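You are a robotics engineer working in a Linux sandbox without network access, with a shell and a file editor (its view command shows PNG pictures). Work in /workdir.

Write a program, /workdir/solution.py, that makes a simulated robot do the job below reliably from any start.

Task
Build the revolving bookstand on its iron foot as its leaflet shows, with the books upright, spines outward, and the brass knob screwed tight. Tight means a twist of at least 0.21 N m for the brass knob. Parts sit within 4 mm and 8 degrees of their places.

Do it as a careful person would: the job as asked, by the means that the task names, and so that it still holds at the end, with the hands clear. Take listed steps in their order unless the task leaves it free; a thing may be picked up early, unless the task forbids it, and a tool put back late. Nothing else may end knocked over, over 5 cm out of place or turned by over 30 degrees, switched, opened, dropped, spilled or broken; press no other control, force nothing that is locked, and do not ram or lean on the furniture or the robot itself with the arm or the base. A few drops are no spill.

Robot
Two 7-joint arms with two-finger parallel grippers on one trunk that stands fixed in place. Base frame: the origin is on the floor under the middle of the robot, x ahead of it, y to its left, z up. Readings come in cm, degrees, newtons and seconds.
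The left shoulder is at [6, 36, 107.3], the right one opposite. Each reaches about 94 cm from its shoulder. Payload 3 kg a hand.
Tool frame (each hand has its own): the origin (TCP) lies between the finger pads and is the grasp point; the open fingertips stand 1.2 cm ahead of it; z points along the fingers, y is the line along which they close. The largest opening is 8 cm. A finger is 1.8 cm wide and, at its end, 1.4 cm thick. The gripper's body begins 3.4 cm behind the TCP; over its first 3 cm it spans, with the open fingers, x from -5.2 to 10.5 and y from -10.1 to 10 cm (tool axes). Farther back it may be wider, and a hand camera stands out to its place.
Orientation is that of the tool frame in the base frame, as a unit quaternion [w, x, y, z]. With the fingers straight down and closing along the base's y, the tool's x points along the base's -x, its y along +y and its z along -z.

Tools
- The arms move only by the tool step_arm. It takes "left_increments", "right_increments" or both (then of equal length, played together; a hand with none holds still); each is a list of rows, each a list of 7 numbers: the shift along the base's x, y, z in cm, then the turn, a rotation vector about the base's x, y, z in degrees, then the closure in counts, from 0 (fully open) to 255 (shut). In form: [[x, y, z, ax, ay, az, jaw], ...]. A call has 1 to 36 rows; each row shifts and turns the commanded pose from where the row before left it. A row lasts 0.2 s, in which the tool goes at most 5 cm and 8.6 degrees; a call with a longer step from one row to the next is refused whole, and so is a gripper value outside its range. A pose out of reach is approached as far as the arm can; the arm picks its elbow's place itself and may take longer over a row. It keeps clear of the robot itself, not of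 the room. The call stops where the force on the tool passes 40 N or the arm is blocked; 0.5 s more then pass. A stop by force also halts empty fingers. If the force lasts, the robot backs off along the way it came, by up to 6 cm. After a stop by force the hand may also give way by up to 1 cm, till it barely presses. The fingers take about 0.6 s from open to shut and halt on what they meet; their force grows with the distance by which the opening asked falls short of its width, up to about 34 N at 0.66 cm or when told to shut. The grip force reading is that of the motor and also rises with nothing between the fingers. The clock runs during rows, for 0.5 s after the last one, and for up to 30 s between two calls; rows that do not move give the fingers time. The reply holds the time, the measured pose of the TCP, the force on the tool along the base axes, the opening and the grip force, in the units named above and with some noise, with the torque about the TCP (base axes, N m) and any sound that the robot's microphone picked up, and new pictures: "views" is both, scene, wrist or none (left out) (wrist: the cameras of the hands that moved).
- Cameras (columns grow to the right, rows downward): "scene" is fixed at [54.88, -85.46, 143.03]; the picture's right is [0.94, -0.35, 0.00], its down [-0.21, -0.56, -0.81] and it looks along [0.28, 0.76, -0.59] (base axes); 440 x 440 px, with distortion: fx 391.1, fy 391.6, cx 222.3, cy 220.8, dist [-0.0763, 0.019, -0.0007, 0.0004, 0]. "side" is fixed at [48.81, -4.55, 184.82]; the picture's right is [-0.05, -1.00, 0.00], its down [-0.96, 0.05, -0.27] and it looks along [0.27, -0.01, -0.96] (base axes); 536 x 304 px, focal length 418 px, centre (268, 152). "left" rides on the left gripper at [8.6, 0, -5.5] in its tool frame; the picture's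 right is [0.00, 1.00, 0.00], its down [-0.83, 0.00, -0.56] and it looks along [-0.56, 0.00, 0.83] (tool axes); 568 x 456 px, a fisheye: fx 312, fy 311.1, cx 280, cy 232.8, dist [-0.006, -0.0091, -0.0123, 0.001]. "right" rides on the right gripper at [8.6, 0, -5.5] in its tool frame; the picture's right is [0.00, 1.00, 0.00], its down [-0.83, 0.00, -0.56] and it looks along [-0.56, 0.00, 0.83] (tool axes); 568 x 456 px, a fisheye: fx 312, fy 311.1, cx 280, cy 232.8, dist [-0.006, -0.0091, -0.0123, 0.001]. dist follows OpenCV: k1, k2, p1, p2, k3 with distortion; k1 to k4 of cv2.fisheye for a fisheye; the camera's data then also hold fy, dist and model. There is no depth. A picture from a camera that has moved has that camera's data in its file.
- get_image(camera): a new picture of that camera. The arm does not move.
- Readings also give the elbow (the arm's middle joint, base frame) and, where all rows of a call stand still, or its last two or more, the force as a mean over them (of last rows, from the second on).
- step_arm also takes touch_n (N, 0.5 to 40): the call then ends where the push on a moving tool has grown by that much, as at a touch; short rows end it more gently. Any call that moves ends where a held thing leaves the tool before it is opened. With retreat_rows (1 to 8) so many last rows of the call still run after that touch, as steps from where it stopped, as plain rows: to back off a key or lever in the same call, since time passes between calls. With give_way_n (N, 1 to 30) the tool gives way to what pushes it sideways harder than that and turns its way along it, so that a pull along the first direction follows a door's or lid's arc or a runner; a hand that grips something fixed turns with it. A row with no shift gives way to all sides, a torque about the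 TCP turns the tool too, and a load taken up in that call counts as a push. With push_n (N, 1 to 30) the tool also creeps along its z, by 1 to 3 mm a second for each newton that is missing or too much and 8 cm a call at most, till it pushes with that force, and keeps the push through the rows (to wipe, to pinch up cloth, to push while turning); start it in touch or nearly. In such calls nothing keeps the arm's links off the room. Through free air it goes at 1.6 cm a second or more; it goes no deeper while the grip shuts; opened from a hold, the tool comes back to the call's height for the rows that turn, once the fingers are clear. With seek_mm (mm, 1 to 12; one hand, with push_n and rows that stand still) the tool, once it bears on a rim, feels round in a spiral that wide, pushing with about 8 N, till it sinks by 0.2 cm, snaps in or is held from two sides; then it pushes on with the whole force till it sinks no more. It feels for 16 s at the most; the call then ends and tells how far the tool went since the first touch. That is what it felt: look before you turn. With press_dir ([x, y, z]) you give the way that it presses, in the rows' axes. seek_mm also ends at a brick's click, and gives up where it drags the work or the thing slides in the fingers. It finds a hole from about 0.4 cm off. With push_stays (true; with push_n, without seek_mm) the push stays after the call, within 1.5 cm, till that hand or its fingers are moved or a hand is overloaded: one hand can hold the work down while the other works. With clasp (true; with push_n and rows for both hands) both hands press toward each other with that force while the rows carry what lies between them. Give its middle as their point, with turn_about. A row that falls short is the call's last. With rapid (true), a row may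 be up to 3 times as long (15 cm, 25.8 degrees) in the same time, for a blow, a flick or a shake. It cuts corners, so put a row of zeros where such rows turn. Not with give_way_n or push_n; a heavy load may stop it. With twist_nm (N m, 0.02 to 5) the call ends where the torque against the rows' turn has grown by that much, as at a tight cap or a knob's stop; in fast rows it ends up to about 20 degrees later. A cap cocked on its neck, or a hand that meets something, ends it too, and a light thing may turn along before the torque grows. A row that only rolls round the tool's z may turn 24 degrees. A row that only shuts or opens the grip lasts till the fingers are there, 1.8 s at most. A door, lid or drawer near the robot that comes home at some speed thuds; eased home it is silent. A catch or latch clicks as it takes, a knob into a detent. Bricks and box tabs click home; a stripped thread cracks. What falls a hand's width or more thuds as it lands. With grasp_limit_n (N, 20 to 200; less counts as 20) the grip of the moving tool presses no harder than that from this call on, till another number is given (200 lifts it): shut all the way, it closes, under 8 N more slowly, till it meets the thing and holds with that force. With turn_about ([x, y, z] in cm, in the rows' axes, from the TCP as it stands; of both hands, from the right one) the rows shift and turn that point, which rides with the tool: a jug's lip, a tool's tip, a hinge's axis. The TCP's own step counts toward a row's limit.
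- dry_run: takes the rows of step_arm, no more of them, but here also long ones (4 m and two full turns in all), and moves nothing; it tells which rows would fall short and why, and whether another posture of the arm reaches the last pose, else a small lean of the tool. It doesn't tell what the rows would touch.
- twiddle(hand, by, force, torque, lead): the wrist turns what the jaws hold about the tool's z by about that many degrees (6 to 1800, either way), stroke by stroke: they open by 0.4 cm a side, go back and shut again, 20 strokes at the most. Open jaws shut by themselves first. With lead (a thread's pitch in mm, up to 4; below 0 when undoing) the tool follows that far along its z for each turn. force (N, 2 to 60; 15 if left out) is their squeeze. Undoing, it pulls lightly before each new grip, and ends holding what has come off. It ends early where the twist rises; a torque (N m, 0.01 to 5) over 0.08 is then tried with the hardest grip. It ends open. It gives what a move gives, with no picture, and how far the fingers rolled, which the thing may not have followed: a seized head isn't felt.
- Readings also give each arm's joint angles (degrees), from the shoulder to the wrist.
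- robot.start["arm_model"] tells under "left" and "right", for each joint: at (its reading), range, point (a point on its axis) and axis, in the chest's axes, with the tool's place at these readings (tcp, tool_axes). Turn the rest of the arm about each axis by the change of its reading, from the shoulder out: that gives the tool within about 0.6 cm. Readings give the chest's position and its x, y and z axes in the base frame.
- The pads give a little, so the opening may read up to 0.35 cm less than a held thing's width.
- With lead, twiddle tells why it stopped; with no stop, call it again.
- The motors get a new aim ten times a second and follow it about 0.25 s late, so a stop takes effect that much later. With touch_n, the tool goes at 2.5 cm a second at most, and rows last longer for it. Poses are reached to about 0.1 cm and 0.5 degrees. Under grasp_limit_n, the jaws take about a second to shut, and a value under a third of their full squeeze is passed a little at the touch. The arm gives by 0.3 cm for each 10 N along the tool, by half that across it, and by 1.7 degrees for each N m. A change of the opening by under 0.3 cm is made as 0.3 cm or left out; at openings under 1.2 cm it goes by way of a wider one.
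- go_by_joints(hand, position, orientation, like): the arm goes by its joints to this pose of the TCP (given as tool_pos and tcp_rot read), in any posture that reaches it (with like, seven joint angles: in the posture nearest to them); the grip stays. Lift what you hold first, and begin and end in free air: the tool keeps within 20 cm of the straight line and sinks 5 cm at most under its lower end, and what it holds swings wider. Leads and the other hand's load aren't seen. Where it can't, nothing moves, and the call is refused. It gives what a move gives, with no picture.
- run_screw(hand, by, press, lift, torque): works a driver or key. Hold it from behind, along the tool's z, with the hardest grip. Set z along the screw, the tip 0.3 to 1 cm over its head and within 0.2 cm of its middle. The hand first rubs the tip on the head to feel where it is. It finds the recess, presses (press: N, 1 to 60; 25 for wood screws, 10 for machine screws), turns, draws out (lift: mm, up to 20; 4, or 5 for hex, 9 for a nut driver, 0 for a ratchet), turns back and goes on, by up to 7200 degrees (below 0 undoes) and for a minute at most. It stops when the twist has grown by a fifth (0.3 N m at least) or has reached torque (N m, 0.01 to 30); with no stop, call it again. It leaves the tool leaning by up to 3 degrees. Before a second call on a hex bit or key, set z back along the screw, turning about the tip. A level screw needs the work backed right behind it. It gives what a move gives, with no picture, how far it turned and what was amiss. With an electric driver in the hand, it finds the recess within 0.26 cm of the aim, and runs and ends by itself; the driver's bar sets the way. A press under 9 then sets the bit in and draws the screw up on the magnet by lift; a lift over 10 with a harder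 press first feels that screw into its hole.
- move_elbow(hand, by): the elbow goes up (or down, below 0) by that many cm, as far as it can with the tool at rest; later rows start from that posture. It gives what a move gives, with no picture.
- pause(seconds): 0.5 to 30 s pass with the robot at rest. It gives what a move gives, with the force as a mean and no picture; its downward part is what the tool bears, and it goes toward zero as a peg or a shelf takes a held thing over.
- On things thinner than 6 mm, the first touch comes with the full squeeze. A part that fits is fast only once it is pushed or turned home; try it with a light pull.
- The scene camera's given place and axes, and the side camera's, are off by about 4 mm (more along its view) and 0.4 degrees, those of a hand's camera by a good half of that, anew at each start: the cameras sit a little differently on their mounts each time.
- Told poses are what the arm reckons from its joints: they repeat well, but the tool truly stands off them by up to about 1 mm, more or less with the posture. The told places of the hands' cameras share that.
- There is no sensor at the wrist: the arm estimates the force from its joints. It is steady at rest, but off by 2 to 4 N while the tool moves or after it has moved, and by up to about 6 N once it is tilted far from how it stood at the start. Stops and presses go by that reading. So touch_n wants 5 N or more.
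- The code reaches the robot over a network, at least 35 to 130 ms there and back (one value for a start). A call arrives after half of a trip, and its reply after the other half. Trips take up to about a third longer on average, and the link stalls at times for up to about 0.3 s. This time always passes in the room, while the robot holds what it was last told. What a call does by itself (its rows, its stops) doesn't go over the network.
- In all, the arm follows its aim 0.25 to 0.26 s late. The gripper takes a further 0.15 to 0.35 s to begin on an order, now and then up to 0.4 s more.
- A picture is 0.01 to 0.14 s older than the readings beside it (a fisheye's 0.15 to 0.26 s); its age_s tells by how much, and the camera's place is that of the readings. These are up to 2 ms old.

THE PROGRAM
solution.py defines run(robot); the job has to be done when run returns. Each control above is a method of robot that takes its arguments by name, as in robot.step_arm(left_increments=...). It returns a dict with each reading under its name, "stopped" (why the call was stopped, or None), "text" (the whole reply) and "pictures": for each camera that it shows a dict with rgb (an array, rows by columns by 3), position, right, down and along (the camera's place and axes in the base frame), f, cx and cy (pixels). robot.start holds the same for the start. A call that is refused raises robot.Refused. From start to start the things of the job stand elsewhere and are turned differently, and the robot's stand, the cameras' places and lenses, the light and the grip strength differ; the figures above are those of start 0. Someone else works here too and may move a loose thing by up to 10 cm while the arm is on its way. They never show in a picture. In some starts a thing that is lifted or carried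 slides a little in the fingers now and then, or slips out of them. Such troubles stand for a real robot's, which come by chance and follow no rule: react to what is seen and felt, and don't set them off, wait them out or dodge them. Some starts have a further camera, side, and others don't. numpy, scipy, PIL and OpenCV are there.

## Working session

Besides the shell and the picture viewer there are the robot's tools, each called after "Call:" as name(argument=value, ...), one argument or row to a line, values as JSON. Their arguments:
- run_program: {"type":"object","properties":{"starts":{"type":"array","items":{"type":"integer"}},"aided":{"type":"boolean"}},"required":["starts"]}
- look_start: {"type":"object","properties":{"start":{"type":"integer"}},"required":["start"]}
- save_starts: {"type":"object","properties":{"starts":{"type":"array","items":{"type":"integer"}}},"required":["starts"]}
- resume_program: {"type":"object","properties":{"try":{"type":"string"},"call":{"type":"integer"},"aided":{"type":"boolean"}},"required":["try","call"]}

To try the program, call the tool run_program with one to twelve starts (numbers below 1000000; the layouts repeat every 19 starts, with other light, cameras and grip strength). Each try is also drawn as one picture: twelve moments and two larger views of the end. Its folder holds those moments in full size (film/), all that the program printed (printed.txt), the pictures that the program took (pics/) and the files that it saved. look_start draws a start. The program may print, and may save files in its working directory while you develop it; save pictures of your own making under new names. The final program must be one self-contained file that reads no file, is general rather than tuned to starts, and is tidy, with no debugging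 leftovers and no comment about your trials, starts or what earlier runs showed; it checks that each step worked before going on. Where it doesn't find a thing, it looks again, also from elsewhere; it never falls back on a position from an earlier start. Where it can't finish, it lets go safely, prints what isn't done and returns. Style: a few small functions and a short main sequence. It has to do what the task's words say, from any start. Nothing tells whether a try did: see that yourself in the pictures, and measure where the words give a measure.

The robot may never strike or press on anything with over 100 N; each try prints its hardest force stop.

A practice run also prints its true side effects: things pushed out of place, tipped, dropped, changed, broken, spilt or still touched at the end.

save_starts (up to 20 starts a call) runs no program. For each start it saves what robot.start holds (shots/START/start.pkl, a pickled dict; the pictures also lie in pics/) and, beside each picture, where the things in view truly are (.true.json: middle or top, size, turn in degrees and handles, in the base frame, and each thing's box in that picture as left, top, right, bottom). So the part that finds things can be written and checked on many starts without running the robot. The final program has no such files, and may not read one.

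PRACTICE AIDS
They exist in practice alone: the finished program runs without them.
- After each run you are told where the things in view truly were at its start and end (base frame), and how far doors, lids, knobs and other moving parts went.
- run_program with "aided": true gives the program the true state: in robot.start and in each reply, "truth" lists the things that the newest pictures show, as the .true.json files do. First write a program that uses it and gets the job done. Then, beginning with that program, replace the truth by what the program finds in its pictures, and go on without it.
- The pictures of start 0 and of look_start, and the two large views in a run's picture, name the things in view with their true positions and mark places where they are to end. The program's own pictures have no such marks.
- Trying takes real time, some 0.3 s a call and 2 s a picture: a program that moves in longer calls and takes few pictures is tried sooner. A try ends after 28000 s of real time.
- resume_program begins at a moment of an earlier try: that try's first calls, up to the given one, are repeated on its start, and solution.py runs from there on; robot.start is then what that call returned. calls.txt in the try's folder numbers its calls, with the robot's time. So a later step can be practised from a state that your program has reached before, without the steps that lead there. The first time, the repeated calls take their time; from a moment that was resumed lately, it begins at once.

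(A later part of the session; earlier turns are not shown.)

```bash
cd /workdir; cat src/j_job.py
```

```text
# ---------------------------------------------------------------- the job

def room_for(site, places=()):
    """Stand-ins for the finished stand, its shelf at the site, and for the way into these books' places."""
    return [Part("stand", site), *(Part("mouth", site @ place.pose @ shift(6.9, 0.2)) for place in places)]


def in_the_way(part, sites, places=()):
    """At which sites the part would be in the way of the stand, or of the books that go to these places."""
    points = carry_points(inverse(sites) @ part.pose, part.shape.sparse)
    if part.kind == "shelf":
        return (length(points[..., :2]) < 6.7).any(-1)
    blocks = (np.abs(points[..., :2]) < 8.4).all(-1)
    for mouth in room_for(np.eye(4), places)[1:]:
        blocks |= inside(carry_points(inverse(mouth.pose), points), mouth.shape.cores)
    return blocks.any(-1)


def serves(arm, sites, place, reserve=0.7):
    """At which sites the arm can slide a book into this place and push it home."""
    hands = np.array([hand_pose(9.6, 0.7, 7.3, 193), hand_pose(9.6, 0, 11, 180), hand_pose(6.8, 0, 5.5, 180, 5)])
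    return arm.reaches(sites[:, None] @ place.pose @ hands, reserve).all(1)


def places_up_to(colour):
    return BOOK_PLACES[:[place.colour for place in BOOK_PLACES].index(colour) + 2]


def on_its_side(colour, poses, sites):
    """Whether a book needn't pass the stand to get to its bay."""
    return (poses - sites)[..., 1, 3] * (sites @ QUARTERS[COLOURS.index(colour)])[..., 1, 0] > 0


def detours(bench, sites):
    """For each site, how many books would have to be put down on their way to the stand."""
    count = np.zeros(len(sites))
    for book in bench.all("book"):
        earlier = places_up_to(book.colour)[:-2]
        count += np.maximum(1.5 * ~on_its_side(book.colour, book.pose, sites), 0.7 * in_the_way(book, sites, earlier))
    return count


def choose_site(bench):
    """Where the shelf is to be: with every bay in reach of the arm on its side, every slot in reach of
    the arm next to the dividers, and the least to be moved for it."""
    foot, mat = bench.one("foot"), bench.one("mat")
    spots = [foot.pose[:2, 3], *itertools.product(np.arange(66, 70, 0.5), range(-4, 5))]
    sites = np.vstack([shift(*spot, MAT + 2) @ spins(1.5) for spot in spots])
    for place in BOOK_PLACES:
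        reserves = 0.9 + 0.5 * (sites[:, :2, 3] != spots[0]).any(1, keepdims=True)
        on_the_left = (sites @ place.pose)[:, 1, 0] > 0
        sites = sites[np.where(on_the_left, *(serves(arm, sites, place, reserves) for arm in bench.arms))]
    moved, fitter = length(sites[:, :2, 3] - spots[0]), bench.arms[int(bench.one("divider").pose[1, 3] < 0)]
    costs = 12 * (moved > 0) + 0.2 * moved + 5 * np.maximum(68.5 - sites[:, 0, 3], 0) + 6 * detours(bench, sites)
    costs += 100 * ((np.abs(sites[:, 1, 3]) > 5) | (sites[:, 0, 3] < mat.pose[0, 3] - 10))
    costs += sum(20 * ~fitter.reaches(sites @ place.pose @ hand_pose(1.2, 0, 11, 180), 1.2) for place in STEPS[1])
    for part in bench.all("knob", "top", "shelf", "divider rack", "post rack"):
        costs += {"knob": 5, "top": 15, "shelf": 30}.get(part.kind, 100) * in_the_way(part, sites, BOOK_PLACES)
    return sites[costs.argmin()]


def free_spots(bench, part, reserved, foci):
    """Places on the mat with room round them, in easy reach and away from the table's edge: a few near each focus."""
    others = bench.relief([part], 0.25, reserved).heights
    free = (np.abs(others - MAT) < 0.2) & (GRID[..., 0] > 57.5)
    room, spots = np.minimum(CELL * ndimage.distance_transform_edt(free), 6), []
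    stretch = np.maximum(np.min([length(GRID - arm.shoulder[:2]) for arm in bench.arms], 0), 74)
    for focus in foci * (5 if bench.setbacks < 1.4 else 10):
        if room.max() > 3:
            worth = np.where(room > 3, room - 0.2 * length(GRID - focus) - 0.7 * stretch, -np.inf)
            spots.append(GRID[np.unravel_index(worth.argmax(), CELLS)])
            room[length(GRID - spots[-1]) < 4] = 0
    return spots


def stations(bench, part, site, places=(), kept_free=(), upright_only=False):
    """A goal of free spots on the mat, clear of the way to these places, with each way the part can rest there."""
    shape, relief, roomy = part.shape, bench.relief([part], 0.75), bench.relief([part], 1)
    sides = [] if part.kind == "post" else [np.eye(4)]
    if part.kind == "post" or (not upright_only and tilt_of(part.pose) > 20):
        sides += {"book": [turn(x=90), turn(x=-90), turn(y=90), turn(y=-90)], "divider": [turn(x=90)],
                  "post": [turn(x=90)], "knob": [turn(x=90)]}.get(part.kind, [])
    bound_for = site @ QUARTERS[COLOURS.index(part.colour)] @ shift(14) if part.colour else part.pose
    foci = [bound_for[:2, 3], (60, 0), *([part.pose[:2, 3]] if tilt_of(part.pose) < 20 else [(72, 28), (72, -32)])]
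    stances = np.array([shape.resting(yaw @ side @ shift(z=-shape.height / 2)) for side in sides for yaw in spins(30)])
    spots = free_spots(bench, part, [*room_for(site, places), *kept_free], foci)
    poses = np.vstack([stances[:0]] + [shift(*spot) @ stances for spot in spots])
    poses = poses[roomy.clearance(poses, shape.sparse) > -0.15]
    poses = poses[[not in_the_way(Part(part.kind, pose), site, places) for pose in poses]]
    crowded = bench.relief([part], 2.75).clearance(poses, shape.sparse) < -3
    costs = 0.15 * length(poses[:, :2, 3] - foci[0]) + 4 * crowded
    return Goal(poses, LIFT * UP, relief, costs)


def waiting_places(bench, site, kept_free, sided, part):
    """Goals out of the way of the work, where the finished stand won't keep the hands from the part.
    A book is to be able to go from there straight to its bay."""
    places = places_up_to(part.colour) if part.colour else BOOK_PLACES
    goal = stations(bench, part, site, [place for place in places if not bench.occupant(place)], kept_free, True)
    taking = ways_to_take(bench.arms, part.kind, goal.poses, bench.relief([part], 0.75, room_for(site)))[0]
    taking += 9 * ~grasps_of(part.kind).final
    if part.colour:
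        taking += 9 * ~np.array([serves(arm, site[None], places[-1], 0.4) for arm in bench.arms])[:, None]
        taking += np.where(on_its_side(part.colour, goal.poses, site), 0, np.inf if sided else 9)[:, None]
    return [goal._replace(costs=goal.costs + taking.min((0, 2)))]


def seats(bench, places, part):
    """Goals for bringing the part to one of the places, the farthest first, unless another stands askew in it."""
    base, relief, goals = bench.base(places[0]), bench.relief([part]), []
    for place in places:
        pose, barred = base.pose @ place.pose, []
        if any(other.is_at(pose, 2, 25) for other in bench.all(part.kind) if other is not part):
            continue
        if place.kind == "book":
            pose = pose @ STICKING_OUT
            barred = [arm for arm in bench.arms if not serves(arm, base.pose[None], place, 0.4)]
        goals.append(Goal(pose[None], np.round(pose[:3, :3] @ place.entry, 1), relief,
                          -0.4 * length((pose - part.pose)[:2, 3]), place, barred))
    return goals


def covered(bench, part):
    """Whether the shelf hangs over some of the part."""
    if part.kind == "shelf" or not bench.occupant(PLACES[0]):
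        return False
    points = carry_points(inverse(bench.one("shelf").pose) @ part.pose, part.shape.sparse)
    return inside(points, np.array([[(0, 0, -2.2), (7.4, 7.4, 2)]])).any()


def best_plan(bench, parts, find_goals, site=None):
    """The best plan for any of the parts. With the stand's site given, it goes by way of stations if it must."""
    for indirect in (False, True)[:1 + (site is not None)]:
        plans = [plan_move(bench.arms, part, bench.relief([part]), find_goals(part),
                           [stations(bench, part, site)] if indirect else [], bench.luck)
                 for part in parts if not covered(bench, part)]
        if any(plans):
            return min(filter(None, plans), key=lambda plan: plan.cost)
    return None


def follow(bench, plan):
    """Take the part to a station or to its place."""
    arm, goal, place = plan.arm, plan.goal, plan.goal.place
    if not place:
        if pick(bench, plan):
            carry(bench, arm, shift(*goal.entry) @ plan.pose)
            set_down(bench, arm, plan.pose)
        return
    base = bench.base(place)
    seat = inverse(base.pose) @ plan.pose
    if place.kind in ("shelf", "top"):
        bench.travel(arm, shift(z=6) @ plan.pose @ plan.grasp)
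        bench.confirm(arm, base)
    if not pick(bench, plan):
        return
    if place.kind == "knob":
        return screw_on(bench, arm, place)
    carry(bench, arm, shift(*goal.entry) @ base.pose @ seat)
    (slide_in if place.kind == "book" else insert)(bench, arm, place, seat)
    release(arm, GAP / 2 if place.kind == "book" else GAP)
    if place.kind in ("divider", "post"):
        return bench.check(arm, plan.part, place)
    plan.part.pose = base.pose @ seat
    bench.confirm(arm, plan.part)


def put_aside(bench, parts, site, kept_free=(), sided=False):
    """Move one of the parts to a free spot, if sided on the side of its bay. Tells whether that could be done."""
    plan = best_plan(bench, parts, functools.partial(waiting_places, bench, site, kept_free, sided), site)
    if plan:
        follow(bench, plan)
    return bool(plan)


def set_free(bench, part, loose, site):
    """Drag a fallen part that can't be taken into the open, or else take a book away from it.
    Tells whether either could be done."""
    overhead = [other for other in bench.parts if other.cloud()[:, 2].min() > part.cloud()[:, 2].max()]
    relief, plan = bench.relief([part]), None
    if part.kind not in ("divider", "post") or tilt_of(part.pose) > 20:
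        paths = ways_out(bench.arms, part, relief, bench.relief([part, *overhead], 0), bench.luck)
        plan = plan_drag(bench.arms, part, relief, paths, bench.luck)
    gaps = {book: length(book.middle() - part.middle()) for book in loose if book.kind == "book" and book is not part}
    near = sorted((book for book in gaps if gaps[book] < 14), key=gaps.get)
    clearing = [Part("clearing", shift(*part.middle()))]
    if (not plan or tilt_of(part.pose) < 6) and any(put_aside(bench, [book], site, clearing) for book in near):
        return True
    if plan:
        drag(bench, plan)
    return bool(plan)


def true_up(bench, place):
    """Push a book that sticks out of this place home, or turn it straight under the fingertips.
    Tells whether either was done."""
    book, seat = bench.in_bay(place), bench.one("shelf").pose @ place.pose
    out = (inverse(seat) @ book.pose)[0, 3] if book else np.inf
    if 0.2 < out < 3.3 and book.is_at(seat @ shift(out), 0.45, 6 + 2 * out):
        push_home(bench, book, place)
        return True
    if out < 1.5 and tilt_of(book.pose) < 5:
        path = np.array([nudged(book.pose, share * step_between(book.pose, seat)) for share in np.linspace(0, 1.2, 5)])
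        plan = plan_drag(bench.arms, book, bench.relief([book]), [path], bench.luck)
        if plan:
            bench.setbacks += 0.5
            drag(bench, plan)
            return True
    return False


def shut_in(bench, parts, site):
    """Those of the parts that the finished stand would keep the hands from."""
    relief = bench.relief([part for part in bench.parts if part.kind not in FIXTURES], 0.25, room_for(site))
    return [part for part in parts if part.kind != "shelf" and length(part.middle() - site[:3, 3]) < 24
            and np.isinf(ways_to_take(bench.arms, part.kind, part.pose[None], relief)[0]).all()]


def advance(bench, places):
    """Do the next thing that brings a part to one of these places."""
    kind, colour, foot = places[0].kind, places[0].colour, bench.one("foot")
    if kind == "book" and true_up(bench, places[0]):
        return
    site = choose_site(bench) if kind == "shelf" else bench.one("shelf").pose
    placed = bench.placed()
    for place in filter(bench.occupant, PLACES[1:-2]):
        bench.occupant(place).pose = bench.base(place).pose @ place.pose
    loose = [part for part in bench.parts if part.kind not in (*FIXTURES, "foot") and part not in placed]
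    for part in loose:
        if not part.shape.period and tilt_of(part.pose) > 6:
            part.pose = levelled(part.pose)
    parts = [part for part in loose if (part.kind, part.colour) == (kind, colour)]
    if not parts:
        raise Trouble(f"can't find a {colour or 'loose'} {kind}")
    strays = [part for part in loose if in_the_way(part, site, places * (kind == "book"))] + shut_in(bench, loose, site)
    if put_aside(bench, [part for part in loose if part in strays and part not in parts], site):
        return
    across = [book for book in bench.all("book") if not on_its_side(book.colour, book.pose, site)]
    if len(placed) == 1 and put_aside(bench, across, site, sided=True):
        return
    urgent, find_seats = [part for part in parts if part in strays] or parts, functools.partial(seats, bench, places)
    if kind == "shelf" and length((site - foot.pose)[:2, 3]) > 0:
        plan = best_plan(bench, [foot], lambda _: [Goal(shift(z=-2) @ site[None], LIFT * UP, bench.relief([foot]))])
    else:
        foot.pose = shift(z=-2) @ site
        plan = best_plan(bench, urgent, find_seats, site)
    others = [part for part in parts if part not in urgent]
    if not plan:
        bench.setbacks += 0.5
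        if any(set_free(bench, part, loose, site) for part in dict.fromkeys(strays + urgent)):
            return
        plan = best_plan(bench, others, find_seats, site)
    if plan:
        follow(bench, plan)
    elif not any(set_free(bench, part, loose, site) for part in others):
        bench.ghosts += [Part(kind, part.pose) for part in parts if part.support < SURE]
        raise Trouble(f"no way to take the {parts[0]} to its place")


def put_down(bench, arm):
    """Put the load down on the nearest free spot that suits the grip, or else back where it came from."""
    part = arm.load
    arm.move(shift(z=0.5) @ arm.aim, stride=EASY)
    goal = stations(bench, part, shift(z=2) @ bench.one("foot").pose)
    hands = (goal.poses[:, None] @ symmetries(part.kind)).reshape(-1, 4, 4) @ inverse(arm.hold)
    hands = hands[(tilt_of(hands) > 130) & arm.reaches(hands) & (goal.relief.under_wrist(arm, hands) > 0)]
    hands = hands[lifts(hands, round(arm.opening, 1), goal.relief) < 0.3]
    nearest = min(hands @ arm.hold, default=arm.source,
                  key=lambda pose: length(step_between(part.pose, pose) / (1, 1, 1, 9, 9, 9)))
    carry(bench, arm, shift(z=LIFT) @ nearest)
    set_down(bench, arm, nearest)


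def let_go(bench):
    """Put down what a hand still holds, and draw both hands clear."""
    for arm in bench.arms:
        try:
            if arm.load:
                put_down(bench, arm)
        except Trouble:
            if arm.load:
                arm.move(shift(z=MAT - arm.load.cloud()[:, 2].min()) @ arm.aim, touch_n=7)
        arm.load = None
        if arm.jaw == 255 and arm.opening > 0.3:
            arm.grip(arm.opening + GAP)
        if arm.aim[2, 3] < 98:
            arm.move(arm.aim @ shift(z=-0.6), stride=EASY)
            arm.move(arm.aim @ BACKED, stride=1.5)
            arm.move(shift(z=100 - arm.aim[2, 3]) @ arm.aim)


def open_places(bench):
    """The empty places of the first step that isn't done."""
    for step in STEPS:
        places = [place for place in step if not bench.occupant(place)]
        if places:
            return places
    return []


def work(bench):
    """Do the next thing. Everything is looked over after a fall, and before the top plate hides it."""
    if not bench.surveyed or any(arm.heard for arm in bench.arms):
        return bench.survey()
    if bench.leaning_out:
        return push_upright(bench, bench.leaning_out[0])
    count, bench.setbacks = len(bench.placed()), bench.setbacks + 0.1
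    if count:
        bench.name_bays()
    advance(bench, open_places(bench))
    if len(bench.placed()) > count and bench.surveyed:
        bench.setbacks, bench.ghosts = 0, []
        bench.surveyed = len(bench.placed()) != len(PLACES) - 2


def run(robot):
    bench = Bench(robot)
    for _ in range(300):
        if (bench.tight and bench.surveyed and not bench.leaning_out) or bench.setbacks > 12:
            break
        try:
            work(bench)
        except (Trouble, robot.Refused) as trouble:
            print(trouble)
            if isinstance(trouble, Slip):
                bench.parts.remove(trouble.part)
            let_go(bench)
            bench.surveyed, bench.setbacks = False, bench.setbacks + 1
    for arm in bench.arms:
        with contextlib.suppress(Trouble):
            bench.park(arm)
    undone = [f"{place.colour or ''} {place.kind}".strip() for place in PLACES if not bench.occupant(place)]
    undone += ["post"] * len(bench.leaning_out)
    print("Not in place: " + ", ".join(undone) if undone else "Done.")
```

```bash
cd /workdir; cat src/h_bench.py
```

```text
# ---------------------------------------------------------------- the leaflet

# A part's place on the shelf (the shelf's own: on the foot), where it comes in from, and how deep it sinks.
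Place = collections.namedtuple("Place", "kind colour pose entry depth")
STEPS = [[Place("shelf", None, shift(z=2), (0, 0, 3.9), 3.1)],
         [Place("divider", None, bay @ shift(4.475, 1.095, 0.4), (1.2, 0, 1.8), 1.0) for bay in QUARTERS],
         [Place("post", None, bay @ shift(6.6, -6.6, 0.5), (0.9, -0.9, 1.7), 0.9) for bay in QUARTERS],
         *[[Place("book", colour, QUARTERS[COLOURS.index(colour)] @ shift(4.45, side, 1.4), (5, 0, 0.7), 0)]
           for colour in ("blue", "red", "green", "yellow") for side in (-1.03, -4.24)],
         [Place("top", None, shift(z=10), (0, 0, 4.2), 2.0)],
         [Place("knob", None, shift(z=12.17), (0, 0, 2.2), 1.25)]]
PLACES = [place for step in STEPS for place in step]
BOOK_PLACES = [place for place in PLACES if place.kind == "book"]
STICKING_OUT, POST_HEAD = shift(x=2), shift(z=9)

VIEWPOINTS = {"left": [(62, 24, 0), (67, 6, 0), (73, 8, -90), (77, -3, -180), (80, 20, -180), (71, 26, -100)],
              "right": [(64, -37, 0), (69, -19, 0), (75, -17, 90), (75, -15, 180), (82, -33, 180), (69, -39, 100)]}


# ---------------------------------------------------------------- the bench

class Bench:
    """What the robot knows of the parts, and how it learns more."""

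    def __init__(self, robot):
        self.robot, self.arms = robot, [Arm(robot, side) for side in ("left", "right")]
        self.parts, self.ghosts, self.missed, self.leaning_out = [], [], [], []
        self.room, self.surveyed, self.tight = None, False, False
        self.setbacks, self.random = 0, np.random.default_rng(1)

    def all(self, *kinds):
        return [part for part in self.parts if part.kind in kinds]

    def one(self, kind):
        if not self.all(kind):
            raise Trouble(f"can't find the {kind}")
        return self.all(kind)[0]

    def luck(self, size):
        """Noise for the planner, so that it doesn't repeat what has just failed."""
        return self.random.uniform(0, np.clip(1.5 * (self.setbacks - 0.7), 0, 12), size)

    # ------------------------------------------------------------ the stand

    def base(self, place):
        return self.one("foot" if place.kind == "shelf" else "shelf")

    def occupant(self, place):
        if not self.all("foot" if place.kind == "shelf" else "shelf"):
            return None
        pose, parts = self.base(place).pose @ place.pose, self.all(place.kind)
        if place.kind == "shelf":
            return next((part for part in parts if (np.abs(part.pose - pose)[:3, 3] < (2, 2, 0.5)).all()), None)
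        if place.kind == "knob" and not self.tight:
            return None
        leeway = BOOK_LEEWAY if place.kind == "book" else (0.38, 7)
        return next((part for part in parts if part.colour == place.colour and part.is_at(pose, *leeway)), None)

    def in_bay(self, place):
        """The book that stands in this place, even if askew or only part way."""
        pose = self.one("shelf").pose @ place.pose
        return next((book for book in self.all("book") for out in np.arange(0, 3, 0.4)
                     if book.colour == place.colour and book.is_at(pose @ shift(out), 1, 22)), None)

    def placed(self):
        return [part for part in map(self.occupant, PLACES) if part]

    def riders(self):
        """The parts that rest on the shelf, and the foot under it."""
        if not self.occupant(PLACES[0]):
            return []
        back = inverse(self.one("shelf").pose)
        stand = np.array([[(0, 0, 9), (8, 8, 7.5)], [(0, 0, 0.5), (2, 2, 1)]])
        held = [arm.load for arm in self.arms]
        return [part for part in self.parts if part.kind != "shelf" and part not in held
                and inside(carry_points(back, part.middle()[None]), stand)]

    @contextlib.contextmanager
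    def moving_shelf(self):
        """What rests on the shelf goes along with what is done to its pose meanwhile."""
        shelf, riders = self.one("shelf"), self.riders()
        before = shelf.pose
        try:
            yield shelf
        finally:
            for part in riders:
                part.pose = shelf.pose @ inverse(before) @ part.pose

    def landmark(self):
        """What shows best of the stand."""
        return self.occupant(PLACES[-2]) or self.one("shelf")

    def follow_stand(self, views, guesses=()):
        """Fit the stand anew, also from these guesses of its landmark's pose, and tell how well the views
        bear it out. Where they show little of it, it is taken to be where it was."""
        landmark = self.landmark()
        found, others = landmark.twin(), [part for part in self.parts if part is not landmark]
        fit([found], views, others)
        if found.seen < 25:
            return SURE
        if found.support < 0.55:
            guesses = [*guesses, *(shift(*0.25 * offset) @ landmark.pose for offset in SPIRAL[1:8])]
        refit(found, [found.pose, *guesses], views, others, bias=0.06)
        with self.moving_shelf() as shelf:
            moved = nudged(landmark.pose, step_between(landmark.pose, found.pose) * (1, 1, 0, 0, 0, 1))
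            shelf.pose = moved @ inverse(landmark.pose) @ shelf.pose
        return found.support

    def find_stand(self, views):
        """Tells whether the stand is to be seen, however it has been turned or moved."""
        landmark = self.landmark()
        turned = landmark.pose @ turn(z=-45) @ spins(3, 90)
        if self.follow_stand(views, turned[::2]) < SURE:
            centred = shift(*-turned[0, :2, 3]) @ turned
            self.follow_stand(views, Sweep(views, []).proposals([Part(landmark.kind, np.eye(4))], centred, 6))
        return self.follow_stand(views) > LIKELY

    def name_bays(self):
        """Of the shelf's four like poses, take the one that has the most books in their bays, or the easiest."""
        shelf = self.one("shelf")
        poses = shelf.pose @ QUARTERS
        worth = -0.1 * detours(self, poses)
        for index, shelf.pose in enumerate(poses):
            worth[index] += sum(bool(self.in_bay(place)) for place in BOOK_PLACES)
        shelf.pose = poses[worth.argmax()]

    # ------------------------------------------------------------ moving about

    def relief(self, without=(), margin=0.25, reserved=()):
        return Relief([part for part in [*self.parts, *reserved] if part not in without], margin)

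    def park(self, arm):
        home = hand_pose(48, 48 * arm.sign, 105)
        if length(arm.aim[:3, 3] - home[:3, 3]) > 2:
            arm.go(*plan_route(arm, hand_pose(62, 42 * arm.sign, 102, 0, -15), self.relief(margin=1)))
            arm.fold(home)

    def travel(self, arm, end, alone=True):
        """Bring the hand to end, gently where it comes down among the parts."""
        for other in self.arms:
            if (arm.wound_up and not arm.load) if other is arm else alone:
                self.park(other)
        rise, across = plan_route(arm, end, self.relief([arm.load], 0.75))
        near = shift(z=min(across[-1, 2, 3] - end[2, 3], 3)) @ end
        arm.go(rise, across, near, stride=2.6 if arm.load else 3.8)
        if near[2, 3] > end[2, 3] + 0.05:
            arm.go(end, touch_n=10)

    # ------------------------------------------------------------ looking

    def tour(self, scatter):
        """Pictures of the whole bench, from viewpoints that are scattered by so much."""
        views = []
        for arm in self.arms:
            self.park(arm)
        for arm in self.arms:
            arm.jaw = 0
            for viewpoint in VIEWPOINTS[arm.side]:
                x, y, yaw = viewpoint + scatter * self.random.uniform((-6, -7, -20), (1, 7, 20))
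                pose = hand_pose(x, y, 100, yaw, -15)
                if arm.reaches(pose):
                    arm.go(pose)
                    views.append(arm.view())
            self.park(arm)
        return views

    def close_ups(self, part):
        """Pictures of a part from several sides, by the arm that is best placed for them."""
        hands = np.array([hand_pose(*part.middle() + 9 * UP, yaw, lean)
                          for lean in (0, 20) for yaw in range(-180, 180, 30)])
        hands[:, 2, 3] += 1.5 + lifts(hands, 8, self.relief(margin=1.5))
        arm = max(self.arms, key=lambda arm: arm.reaches(hands, 2).sum() + arm.sign * hands[0, 1, 3] / 100)
        within = arm.reaches(hands, 2)
        within[12:] &= within[:12].sum() < 3
        hands, views = sorted(hands[within], key=lambda hand: arm.coordinates(hand)[5]), []
        for hand in hands[::len(hands) // 3 or 1]:
            self.travel(arm, hand)
            views.append(arm.view())
        return views

    def in_doubt(self, part):
        """Whether a loose part is poorly seen, tilts, or lies on the stand."""
        if part.kind in FIXTURES:
            return False
        faint = part.support < (LIKELY if part.kind == "post" else SURE)
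        return faint or tilt_of(part.pose) > 6 or (part in self.riders() and part.kind != "foot")

    def survey(self):
        """Look over the bench till all the parts are found, and closely at those that are in doubt."""
        views, examined = self.tour(0), []
        for rounds_left in range(4, -1, -1):
            complete, placed = self.recognise(views), self.placed()
            doubtful = [part for part in self.parts if part not in placed and self.in_doubt(part)
                        and all(length(part.middle() - spot) > 3 for spot in examined)][:2]
            if not rounds_left or len(views) > 36 or (complete and not doubtful):
                break
            examined += [part.middle() for part in doubtful]
            views += [view for part in doubtful for view in self.close_ups(part)] or self.tour(1)
        if not self.room and len(self.parts) == sum(COUNTS.values()):
            self.room = Sweep(views, self.parts)
            for view in views:
                view.explain(self.parts, 7)
        self.surveyed, self.leaning_out = True, self.posts_leaning_out(views)
        for arm in self.arms:
            arm.heard = False

    def posts_leaning_out(self, views):
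        """The posts whose heads stick out from under the top plate, as the views show them."""
        top, leaning_out = self.occupant(PLACES[-2]), []
        for post in filter(None, map(self.occupant, STEPS[2] if top else [])):
            for view in views:
                view.explain([])
            seen = post.twin()
            still_seated(seen, views, [part for part in self.parts if part is not post])
            if np.abs(inverse(top.pose) @ seen.pose @ POST_HEAD)[:2, 3].max() > 7.25:
                leaning_out.append(seen)
        return leaning_out

    def recognise(self, views):
        for view in views:
            view.explain([])
        if not self.all("shelf"):
            self.parts += [part for part in calibrate(views) if not any(map(part.overlaps, self.parts))]
        search = Search(views, self.ghosts, self.room)
        if self.occupant(PLACES[0]) and self.find_stand(views):
            hidden_by_top = bool(self.occupant(PLACES[-2]))
            search.found = [self.one("foot")] + [part for part in self.placed() if part.kind != "knob" and (
                hidden_by_top or part.kind == "shelf" or still_seated(part, views, self.parts))]
        search.consider([part for part in self.parts if part not in search.found], self.parts, LIKELY)
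        self.parts = search.found
        for kind in filter(search.missing, ("divider rack", "post rack")):
            search.seek_rack(kind)
        search.seek(standing, ("shelf", "top", "foot", "mat", "table"), LIKELY)
        for parts, least in zip(self.expected(), (LIKELY, SURE)):
            parts = [part for part in parts if search.missing(part.kind) and not any(map(part.overlaps, self.parts))]
            search.consider(parts, self.parts, least)
        for stances in (standing, lying, leaning):
            search.seek(stances, COUNTS)
        search.make_do()
        for book in self.all("book"):
            read_book(book, views, self.parts)
        if self.all("book") and self.all("shelf"):
            name_colours(self.all("book"))
            self.name_bays()
        return not any(map(search.missing, COUNTS))

    def expected(self):
        """Parts as they would stand in the racks, and as they would stand on the stand."""
        racked = [part for rack in self.all("divider rack", "post rack") for part in rack_parts(rack)]
        places = PLACES if self.all("foot") and self.all("shelf") else []
        return racked, [Part(place.kind, self.base(place).pose @ place.pose @ shift(z=lift))
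                        for place in places for lift in sorted({0, place.depth})]

    def glance_round(self, view):
        """Call for a new survey if a loose part in plain view has left its spot."""
        skipped = self.all(*FIXTURES) + self.riders() + self.missed
        for part in self.parts:
            if part not in skipped and length(part.middle() - view.eye) < 35:
                found = part.twin()
                fit([found], [view], [other for other in self.parts if other is not part])
                if found.support < FAINT and found.seen > 0.5 * part.shape.outline(part.pose, view.eye)[2].sum():
                    self.missed.append(part)
                    self.surveyed = False

    def check(self, arm, part, place):
        """Look whether a part that was just put in its place sits there."""
        view, part.pose = arm.view(), self.base(place).pose @ place.pose
        self.follow_stand([view])
        if not still_seated(part, [view], self.parts):
            raise Trouble(f"the {part} doesn't seem to sit in its place")
        self.glance_round(view)

    def confirm(self, arm, part):
        """Look at a part from where the hand is, and correct its pose."""
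        view = arm.view()
        if part in self.riders():
            self.follow_stand([view])
        before = part.pose
        with self.moving_shelf() if part.kind == "shelf" else contextlib.nullcontext():
            refit(part, [shift(*0.17 * offset) @ before for offset in SPIRAL], [view], self.parts)
        if part.support < (FAINT if part.kind == "post" else POSSIBLE) and part.seen > 6:
            self.ghosts.append(Part(part.kind, before))
            raise Trouble(f"the {part} isn't where it was expected")
        self.glance_round(view)
        return view
```

```bash
cd /workdir; cat src/i_hands.py; cat src/d_arm.py
```

```text
# ---------------------------------------------------------------- handling

TAKEN = (0.1, 0.03, 0.003, 0.3, 1, 0.5)
HELD = (0.02, 0.03, 0.003, 0.3, 1, 0.5)
SWUNG = (0.3, 0.05, 0.3, 2, 5, 2)
ROCKING = (0.1, 0.1, 0.1, 3, 3, 2)
SLIDES = np.array([shift(z=-down) for down in (0, *np.arange(0.2, 2.1, 0.1))])

# A shelf that is pushed askew has to be let back at this stride: if it drops, it throws the posts out.
EASY = 0.1

# A book's front corner goes past its neighbour's spine first, and then keeps close to it to miss the post.
WAY_IN = [(4.8, -0.4, 13), (3, -0.4, 13), (3, 0.05, 13), (2.9, 0.2, 0), (2.3, 0.2, 0), (1.2, 0, 0), (0, 0, 0)]


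def pick(bench, plan):
    """Take hold of the part, after a last look. Tells whether all was still as the plan had it."""
    arm, part, before, colour = plan.arm, plan.part, plan.part.pose, plan.part.colour
    lift = lifts(part.pose @ plan.approach[None], plan.spread, bench.relief([part]))[0]
    arm.grip(plan.spread + GAP)
    bench.travel(arm, shift(z=lift) @ part.pose @ plan.approach @ BACKED)
    view = bench.confirm(arm, part)
    if part.kind == "book":
        read_book(part, [view], bench.parts)
        name_colours(bench.all("book"))
    hand = shift(z=lift) @ part.pose @ plan.approach
    as_planned = bench.surveyed and part.colour == colour and part.is_at(before, 1, 10)
    if not as_planned or lifts(hand[None], plan.spread, bench.relief([part], 0)) > 0.2:
        return False
    arm.move(hand @ BACKED, hand, touch_n=8)
    if length(arm.pose[:3, 3] - hand[:3, 3]) > 0.45:
        raise Trouble(f"the fingers met something on their way to the {part}")
    arm.grip(0)
    if not -0.5 < arm.opening - plan.width < 0.3:
        bench.ghosts.append(Part(part.kind, part.pose))
        raise Trouble(f"the fingers missed the {part}")
    part.pose = part.pose @ plan.approach @ inverse(plan.grasp)
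    look_at_grip(bench, arm, part)
    arm.load, arm.hold, arm.source = part, inverse(arm.pose) @ part.pose, part.pose
    return True


def drag(bench, plan):
    """Press the fingertips lightly on a part that is hemmed in, and slide it along."""
    arm, part, before = plan.arm, plan.part, plan.part.pose
    arm.grip(TIPS)
    bench.travel(arm, part.pose @ plan.touch @ BACKED)
    bench.confirm(arm, part)
    if part.is_at(before, 0.7, 7):
        hands = part.pose @ plan.poses @ plan.touch
        arm.go(hands[0] @ BACKED, shift(z=0.4) @ hands[0], touch_n=8)
        arm.move(shift(z=-0.3) @ hands[0], stride=EASY, touch_n=6)
        hands = shift(z=min(arm.pose[2, 3] - hands[0, 2, 3] - 0.08, 0.2)) @ hands
        arm.move(hands[0], stride=EASY)
        arm.go(hands, stride=0.4, pace=3, touch_n=12)
        arm.move(shift(z=0.8) @ arm.aim, stride=EASY)
        arm.go(arm.aim @ BACKED, stride=0.8)
        part.pose, bench.surveyed = part.pose @ plan.poses[-1], False


def look_at_grip(bench, arm, part):
    """Find out how the fingers have taken the part, which they have drawn to their middle."""
    hold = inverse(arm.pose) @ part.pose
    hold[1, 3] -= carry_points(inverse(arm.pose), part.middle()[None])[0, 1]
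    guesses = [arm.pose @ shift(x, y) @ hold for x in (0, -0.15, 0.15, -0.3, 0.3, -0.5, 0.5) for y in (0, -0.12, 0.12)]
    refit(part, guesses, [arm.view()], bench.parts, TAKEN, arm.pose, 0.1)


def look_at_load(bench, arm):
    """Find out how the load sits in the fingers: it may have slid, and swung as it did."""
    view, part, swung = arm.view(), arm.load, arm.load.twin()
    refit(part, SLIDES @ part.pose, [view], bench.parts, HELD, arm.pose, 0.1)
    if part.support < 0.55:
        guesses = np.vstack([SLIDES[::2] @ arm.pose @ shift(x) @ turn(y=swing) @ arm.hold
                             for x in (0, -0.3, 0.3) for swing in (0, -6, 6)])
        refit(swung, guesses, [view], [other for other in bench.parts if other is not part], SWUNG, arm.pose)
        if swung.support > part.support + 0.1:
            part.pose, part.support = swung.pose, swung.support
    arm.hold = inverse(arm.pose) @ part.pose
    return view


def carry(bench, arm, pose):
    """Lift the load clear, and take it to the pose. If it slides in the fingers, it touches down too early."""
    way_up = arm.load.pose[:3, 2] if tilt_of(arm.load.pose) < 15 else UP
    arm.go(shift(*LIFT * way_up) @ arm.aim, stride=1)
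    look_at_load(bench, arm)
    hand = pose @ inverse(arm.hold)
    try:
        bench.travel(arm, hand)
    except Blocked:
        arm.move(shift(z=0.6) @ arm.aim, stride=EASY)
        look_at_load(bench, arm)
        if length((hand @ arm.hold - pose)[:3, 3]) < 0.5 or length((hand - arm.pose)[:2, 3]) > 1:
            raise
        arm.go(pose @ inverse(arm.hold), touch_n=8)


def release(arm, gap=GAP):
    """Open the fingers a little and back off."""
    width, arm.load = arm.opening, None
    arm.grip(width + gap)
    arm.go(arm.aim @ BACKED, stride=1.5)


def set_down(bench, arm, pose):
    """Lower the load, which hangs just above the pose, till it rests, and let go."""
    part = arm.load
    look_at_load(bench, arm)
    hand = pose @ inverse(arm.hold)
    hand = shift(z=min(lifts(hand[None], round(arm.opening, 1), bench.relief([part], 0))[0], 1.4)) @ hand
    arm.move(shift(z=0.4) @ hand, touch_n=8)
    arm.move(shift(z=-0.1) @ hand, stride=0.3, touch_n=8)
    release(arm)
    part.pose = pose
    bench.confirm(arm, part)


def steer(arm, pose):
    """Bring the load's lower end to the pose, as closely as the sticking joints allow."""
    arm.aim = arm.pose
    arm.move(pose @ inverse(arm.hold), touch_n=8)
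    for _ in range(3):
        error = (pose - arm.load.pose)[:2, 3]
        if length(error) > 0.03 and not arm.stopped:
            arm.move(shift(*0.6 * error) @ arm.aim)


def sight(bench, arm, base):
    """Look at the load and at what it goes on in one picture, so that the camera's errors cancel."""
    view = look_at_load(bench, arm)
    if arm.load.support < POSSIBLE:
        raise Trouble(f"the {arm.load} has shifted in the fingers")
    if base.kind == "shelf" and bench.follow_stand([view]) < SURE:
        if bench.follow_stand([view], bench.landmark().pose @ turn(z=-12) @ spins(3, 25)) < LIKELY:
            raise Trouble("the stand isn't where it was")


def height_over(bench, arm, base, seat):
    """How far the load stands above its seat. The shelf rocks if the load bears on it."""
    rocked, view = Part(base.kind, base.pose), arm.view()
    if arm.load.kind in ("divider", "post"):
        fit([rocked], [view], [part for part in bench.parts if part is not base], ROCKING)
    return (inverse(rocked.pose @ seat) @ arm.load.pose)[2, 3], view


def insert(bench, arm, place, seat):
    """Lower the load into its seat, which is given in the frame of the part below. After a miss, look
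    again and try a little to the side. A divider that tips the shelf has met the outer end of its slot.
    A load that twice meets the rim at the same wrong height is nearer to the camera than was thought, or farther.
    A post that has missed may have jolted the others out, which calls for a new survey."""
    part, base = arm.load, bench.base(place)
    sight(bench, arm, base)
    arm.go(base.pose @ seat @ shift(z=place.entry[2] - 0.4) @ inverse(arm.hold), touch_n=8)
    height, inward = np.inf, np.zeros(2)
    for offset in np.r_[SPIRAL[:1], SPIRAL[:11]] * (0.04 if part.kind in ("divider", "post") else 0.1):
        sight(bench, arm, base)
        if part.kind == "top":
            arm.move(base.pose @ seat @ shift(z=place.depth + 0.5) @ inverse(arm.hold), touch_n=6)
        steer(arm, shift(*offset + inward) @ base.pose @ seat @ shift(z=place.depth + 0.15))
        home, before = shift(z=-place.depth - 0.05) @ arm.aim, height
        for stride in (0.2, EASY):
            arm.move(home, stride=stride, touch_n=6)
            height, view = height_over(bench, arm, base, seat)
            if height < 0.3 or (part.kind == "knob" and height < place.depth - 0.2):
                return
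            if height > place.depth - 0.25:
                break
        bench.surveyed &= part.kind != "post"
        if part.kind == "divider":
            inward += unit((base.pose - part.pose)[:2, 3]) * (0.08 if height < 0.7 else -0.4 * length(inward))
        if abs(height - before) < 0.1 and 0.2 < abs(height - place.depth) < 0.45 and part.kind != "top":
            ray = part.pose[:3, 3] - view.eye
            part.pose = shift(*ray / ray[2] * (place.depth - height)) @ part.pose
            arm.hold = inverse(arm.pose) @ part.pose
        arm.move(shift(z=(base.pose @ seat)[2, 3] + place.depth + 0.5 - part.pose[2, 3]) @ arm.aim, stride=EASY)
    raise Trouble(f"the {part} doesn't go into its place")


def slide_in(bench, arm, place, seat):
    """Slide the held book into its bay as far as there is room for the fingers."""
    shelf, corner = bench.one("shelf"), shift(-2.73, 1.48)
    way = np.array([shift(x, y, place.entry[2]) @ turn(z=yaw) for x, y, yaw in WAY_IN])
    way = seat @ corner @ way @ inverse(corner)
    for _ in range(3):
        sight(bench, arm, shelf)
        steer(arm, shelf.pose @ way[0])
        hands = shelf.pose @ way @ inverse(arm.hold)
        if arm.move(hands[1:], stride=0.3, pace=2.5, touch_n=8):
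            return arm.move(shift(z=0.12 - place.entry[2]) @ hands[-1], stride=EASY)
        arm.move(hands[0], stride=EASY, pace=1)
    raise Trouble(f"the {arm.load} doesn't go into its bay")


def nearest_arm(bench, hands):
    """Of the arms that reach all these poses, the one nearest to the first."""
    arms = [arm for arm in bench.arms if arm.reaches(hands, 0.5).all()]
    return min(arms, key=lambda arm: length(arm.aim[:3, 3] - hands[0, :3, 3]), default=None)


def push_home(bench, book, place):
    """Push a book that sticks out of its bay in by the spine, with the fingers shut."""
    shelf = bench.one("shelf")
    out = (inverse(shelf.pose @ place.pose) @ book.pose)[0, 3]
    for lean in (15, 10, 5):
        tip = hand_pose(3.68 + lean / 60, 0, 5.5, 180, lean)
        arm = nearest_arm(bench, shelf.pose @ place.pose @ np.array([shift(x) @ tip for x in (0, out + 0.9)]))
        if arm:
            break
    else:
        raise Trouble(f"the {book} is out of reach")
    arm.grip(TIPS)
    bench.travel(arm, shelf.pose @ place.pose @ shift(out + 0.9) @ tip)
    arm.move(shelf.pose @ place.pose @ tip, stride=0.25, touch_n=12)
    arm.move(nudged(arm.aim, np.r_[0.6 * (shelf.pose @ place.pose)[:3, 0], 0, 0, 0]), stride=EASY)
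    arm.go(*(shelf.pose @ place.pose @ shift(out + 0.9, 0, lift) @ tip for lift in (0, 4)), stride=1.5)
    bench.check(arm, book, place)


def push_upright(bench, post):
    """Push a post that leans out from under the top plate back in, with the side of the shut fingers."""
    side = max(bench.one("top").pose @ QUARTERS, key=lambda side: (inverse(side) @ post.pose @ POST_HEAD)[0, 3])
    out, along = (inverse(side) @ post.pose @ POST_HEAD)[:2, 3]
    hands = side @ np.array([hand_pose(out + 2.2, along, 0, 180), hand_pose(8.43, 6.6 * np.sign(along), 0, 180)])
    arm, bench.surveyed, bench.setbacks = nearest_arm(bench, hands), False, bench.setbacks + 3
    if not arm:
        raise Trouble("the leaning post is out of reach")
    arm.grip(TIPS)
    bench.travel(arm, hands[0])
    arm.move(hands[1], stride=EASY, touch_n=6)
    arm.move(hands[0], stride=EASY)
    arm.go(hands[0] @ BACKED, stride=1.5)


def steady_stand(bench, arm):
    """Put a fingertip against the top plate's edge, near a corner, so that the stand can't turn with the knob."""
    hands = bench.one("top").pose @ QUARTERS @ shift(-7.7, -6, 0.6) @ turn(z=20) @ hand_pose(-1.5, -4.5, 0, 0, 45)
    hand = hands[np.argmin(arm.sign * hands[:, 1, 2])]
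    arm.grip(8)
    bench.travel(arm, hand @ shift(z=-10), alone=False)
    arm.go(hand @ shift(z=-1.5), touch_n=7)
    arm.move(hand, stride=0.2, touch_n=7)


def start_thread(bench, arm, place):
    """Put the held knob on the stud and give it most of a turn. If it has slid in the fingers, they then
    go round its drum anew."""
    knob, shelf = arm.load, bench.one("shelf")
    hands = shelf.pose @ place.pose @ shift(*place.entry) @ spins(15) @ inverse(arm.hold)
    wound = max(hands, key=lambda hand: arm.coordinates(hand)[5] + 999 * arm.reaches(hand))
    carry(bench, arm, wound @ arm.hold)
    insert(bench, arm, place, place.pose @ turn(z=yaw_of(inverse(shelf.pose) @ knob.pose)))
    axis = shift(*(arm.aim @ (arm.hold[:, 3] * (1, 0, 1, 1)))[:3])
    stroke = np.array([turn(z=-angle) for angle in np.linspace(29, 290, 10)])
    arm.move(axis @ stroke @ inverse(axis) @ arm.aim, push_n=4, twist_nm=0.3)
    arm.load, anew = None, hand_pose(*axis[:2, 3], knob.pose[2, 3] + 1.6, yaw_of(arm.pose @ FINGERS_DOWN))
    if length((anew - arm.pose)[:2, 3]) > 0.3 or arm.pose[2, 3] > anew[2, 3] + 0.3 or tilt_of(arm.pose) < 177:
        arm.grip(3 + GAP)
        arm.go(anew, touch_n=8)


def screw_on(bench, arm, place):
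    """Start the held knob on its thread, unless it is on it already, and run it down till it is tight."""
    knob, shelf, helper = arm.load, bench.one("shelf"), next(other for other in bench.arms if other is not arm)
    if not knob.is_at(shelf.pose @ place.pose, 0.6, 8):
        start_thread(bench, arm, place)
    arm.load = None
    steady_stand(bench, helper)
    for _ in range(4):
        arm.read(bench.robot.twiddle(hand=arm.side, by=1080, lead=1.25, torque=0.28))
        bench.tight = "rose to the torque" in (arm.stopped or "")
        if bench.tight:
            break
    arm.aim, knob.pose = arm.pose, shelf.pose @ place.pose
    release(arm)
    helper.go(helper.aim @ shift(z=-10), stride=1)
    bench.surveyed = False


# ---------------------------------------------------------------- arms

class Arm:
    """One arm: where it can go, and moves that keep track of its commanded pose."""

    UPPER, FORE, FORE_BEND, WRIST_OFFSET, WRIST_TO_TCP = 32.66, 39.28, 12.1, 8.8, 21.04

    def __init__(self, robot, side):
        self.robot, self.side = robot, side
        self.sign = 1 if side == "left" else -1
        model = robot.start["arm_model"][side]
        self.shoulder = np.add(robot.start["chest position"], model["point"][0])
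        self.roll_range = model["range"][6]
        self.jaw, self.mount, self.heard = 0, np.eye(4), False
        self.load = self.hold = self.source = None
        self.read(robot.start)
        self.aim = self.pose

    def read(self, reply):
        w, x, y, z = reply[self.side + "_tcp_rot"]
        self.pose = shift(*reply[self.side + "_tool_pos"])
        self.pose[:3, :3] = Rotation.from_quat([x, y, z, w]).as_matrix()
        self.opening = reply[self.side + "_opening"]
        self.wound_up = abs(reply[self.side + "_joint angles"][2]) > 45
        self.stopped = reply["stopped"] or ("out of reach" if "hand out of reach" in reply["text"] else None)
        self.heard |= "heard: thud" in reply["text"]
        if self.load:
            self.load.pose = self.pose @ self.hold

    def links(self, poses):
        """With the elbow up: the wrist as seen from the shoulder, and the ways that the links next to it run."""
        fingers = poses[..., :3, 2]
        flange = poses[..., :3, 3] - self.WRIST_TO_TCP * fingers - self.shoulder
        forearm = unit(flange * [1, 1, 0]) - 0.6 * UP
        for _ in range(4):
            outward = unit(forearm - dot(forearm, fingers)[..., None] * fingers)
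            wrist = flange - self.WRIST_OFFSET * outward
            span = length(wrist)
            cosine = (span ** 2 + self.FORE ** 2 - self.UPPER ** 2) / (2 * span * self.FORE)
            slope = np.arcsin(wrist[..., 2] / span) - np.arccos(np.clip(cosine, -1, 1)) - np.radians(self.FORE_BEND)
            forearm = unit(wrist * [1, 1, 0]) * np.cos(slope)[..., None] + UP * np.sin(slope)[..., None]
        return wrist, forearm, outward

    def wrist_points(self, poses):
        """Points under the bulk of the wrist, which hangs low when the hand leans."""
        wrist, forearm, outward = self.links(poses)
        axle = np.cross(outward, poses[..., :3, 2])
        points = [wrist + side * axle - back * forearm for side in (-8, 0, 8) for back in (0, 8)]
        return self.shoulder - 6 * UP + np.stack(points, -2)

    def posture(self, poses):
        """The wrist's distance from the shoulder, its bend and its roll."""
        wrist, forearm, outward = self.links(poses)
        bend = np.degrees(np.arccos(np.clip(dot(forearm, poses[..., :3, 2]), -1, 1)))
        roll = np.degrees(np.arctan2(-dot(outward, poses[..., :3, 1]), -dot(outward, poses[..., :3, 0])))
        middle = np.mean(self.roll_range)
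        return length(wrist), bend, middle + wrap(self.sign * roll - middle)

    def keeps_elbow_in(self, poses):
        """Whether the forearm needn't turn over, and the elbow, in line with the fingers, misses the wall shelf."""
        (wrist, forearm, _), fingers = self.links(poses), poses[..., :3, 2]
        way, span = unit(wrist), length(wrist)
        cosine = np.minimum((span ** 2 + self.UPPER ** 2 - self.FORE ** 2) / (2 * span * self.UPPER), 1)
        swung = unit(dot(fingers, way)[..., None] * way - fingers)
        elbow_y = self.shoulder[1] + self.UPPER * (cosine * way[..., 1] + np.sqrt(1 - cosine ** 2) * swung[..., 1])
        return (dot(way, forearm - fingers) > -0.03) & (elbow_y < WALL_SHELF - 12)

    def reaches(self, poses, reserve=0.7):
        span, bend, roll = self.posture(poses)
        (low, high), spare = self.roll_range, 8 + 2 * np.maximum(32 - bend, 0)
        return ((span < self.UPPER + self.FORE - reserve) & (bend > 14) & self.keeps_elbow_in(poses)
                & (roll > low + spare) & (roll < high - spare))

    def strain(self, poses):
        """What speaks against poses on the other arm's side, with the wrist out among the furniture,
        or with the fingers nearly as flat as the forearm."""
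        wrist, forearm, _ = self.links(poses)
        outside = np.abs(self.shoulder[1] + wrist[..., 1] - np.mean(TABLE_SIDES)) - np.ptp(TABLE_SIDES) / 2 + 4
        flat = 0.27 - dot(unit(forearm * forearm[..., 2:] - UP), poses[..., :3, 2])
        return np.maximum([-self.sign * poses[..., 1, 3] / 15, 1.2 * outside, 20 * flat], 0).sum(0)

    def drawn_in(self, poses):
        """The poses, those that are too far away shifted towards the shoulder."""
        poses = poses.copy()
        for _ in range(2):
            wrist = self.links(poses)[0]
            excess = np.maximum(length(wrist) + 0.35 - self.UPPER - self.FORE, 0)
            poses[:, :2, 3] -= unit(wrist[:, :2]) * excess[:, None]
        return poses

    def coordinates(self, pose):
        """Position, lean and yaw of a hand pose, the yaw unwound as the wrist has to take it."""
        upright, (x, y, _) = pose @ FINGERS_DOWN, pose[:3, 3] - self.shoulder
        rolls = np.array([self.posture(pose)[2], np.mean(self.roll_range)])
        rolled, middle = np.degrees(np.arctan2(y, x)) + self.sign * rolls
        rough = rolled if abs(wrap(yaw_of(upright) - rolled)) < 90 else middle
        lean = unit(np.cross(UP, upright[:3, 2]))[:2] * tilt_of(upright)
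        return np.r_[pose[:3, 3], lean, rough + wrap(yaw_of(upright) - rough)]

    def between(self, start, end, stride=2.5, pace=7.5):
        """Poses from start to end, a row apart."""
        first, last = self.coordinates(start), self.coordinates(end)
        if length((last - first)[:2]) < 8 and abs(wrap(last[5] - first[5])) < 35:
            last[5] = first[5] + wrap(last[5] - first[5])
        count = int(np.ceil(max(length((last - first)[:3]) / stride, length((last - first)[3:]) / pace, 1)))
        steps = np.linspace(first, last, count + 1)[1:]
        leans = Rotation.from_rotvec(steps[:, 3:] * [1, 1, 0], degrees=True)
        poses = np.tile(np.eye(4), (count, 1, 1))
        poses[:, :3, :3] = (leans * Rotation.from_rotvec(steps[:, 3:] * UP, degrees=True)).as_matrix()
        poses[:, :3, 3] = steps[:, :3]
        return poses @ FINGERS_DOWN

    def rows(self, legs, stride, pace):
        rows, last = [], self.aim
        for leg in legs:
            poses = np.reshape(leg, (-1, 4, 4))
            for waypoint in [*poses, poses[-1]]:
                for pose in self.between(last, waypoint, stride, pace):
                    rows.append([*map(float, step_between(last, pose)), self.jaw])
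                    last = pose
        return rows, last

    def move(self, *legs, stride=3.5, pace=7.5, **options):
        """Go along the legs, each one pose or several, with a short halt after each; stride and pace
        are a row's longest shift and turn. Tells whether the hand got to the end."""
        rows, end = self.rows(legs or [self.aim], stride, pace)
        for first in range(0, len(rows), 36):
            self.read(self.robot.step_arm(**{self.side + "_increments": rows[first:first + 36]}, **options))
            if self.stopped:
                break
        off = length(step_between(self.pose, end).reshape(2, 3))
        self.aim = self.pose if self.stopped or (off > (0.12, 0.7)).any() else end
        if self.load and self.opening < 0.3:
            lost, self.load = self.load, None
            raise Slip(lost)
        return not self.stopped and (off < (0.7, 3)).all()

    def go(self, *legs, **options):
        if not self.move(*legs, **options):
            raise Blocked(f"the {self.side} hand didn't get through ({self.stopped})")

    def fold(self, pose):
        """Go to a pose near the shoulder by the joints, which brings the elbow back over the shoulder."""
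        x, y, z, w = Rotation.from_matrix(pose[:3, :3]).as_quat().tolist()
        try:
            self.read(self.robot.go_by_joints(hand=self.side, position=pose[:3, 3].tolist(),
                                              orientation=[w, x, y, z], like=[-16, -18, 0, 140, 0, 58, -16]))
            self.aim = self.pose
        except self.robot.Refused:
            self.go(pose)

    def grip(self, opening):
        self.jaw = int(np.clip(round(255 * (1 - opening / 8)), 0, 255))
        self.move()

    def view(self):
        return View(self.robot.get_image(camera=self.side)["pictures"][self.side], self)
```

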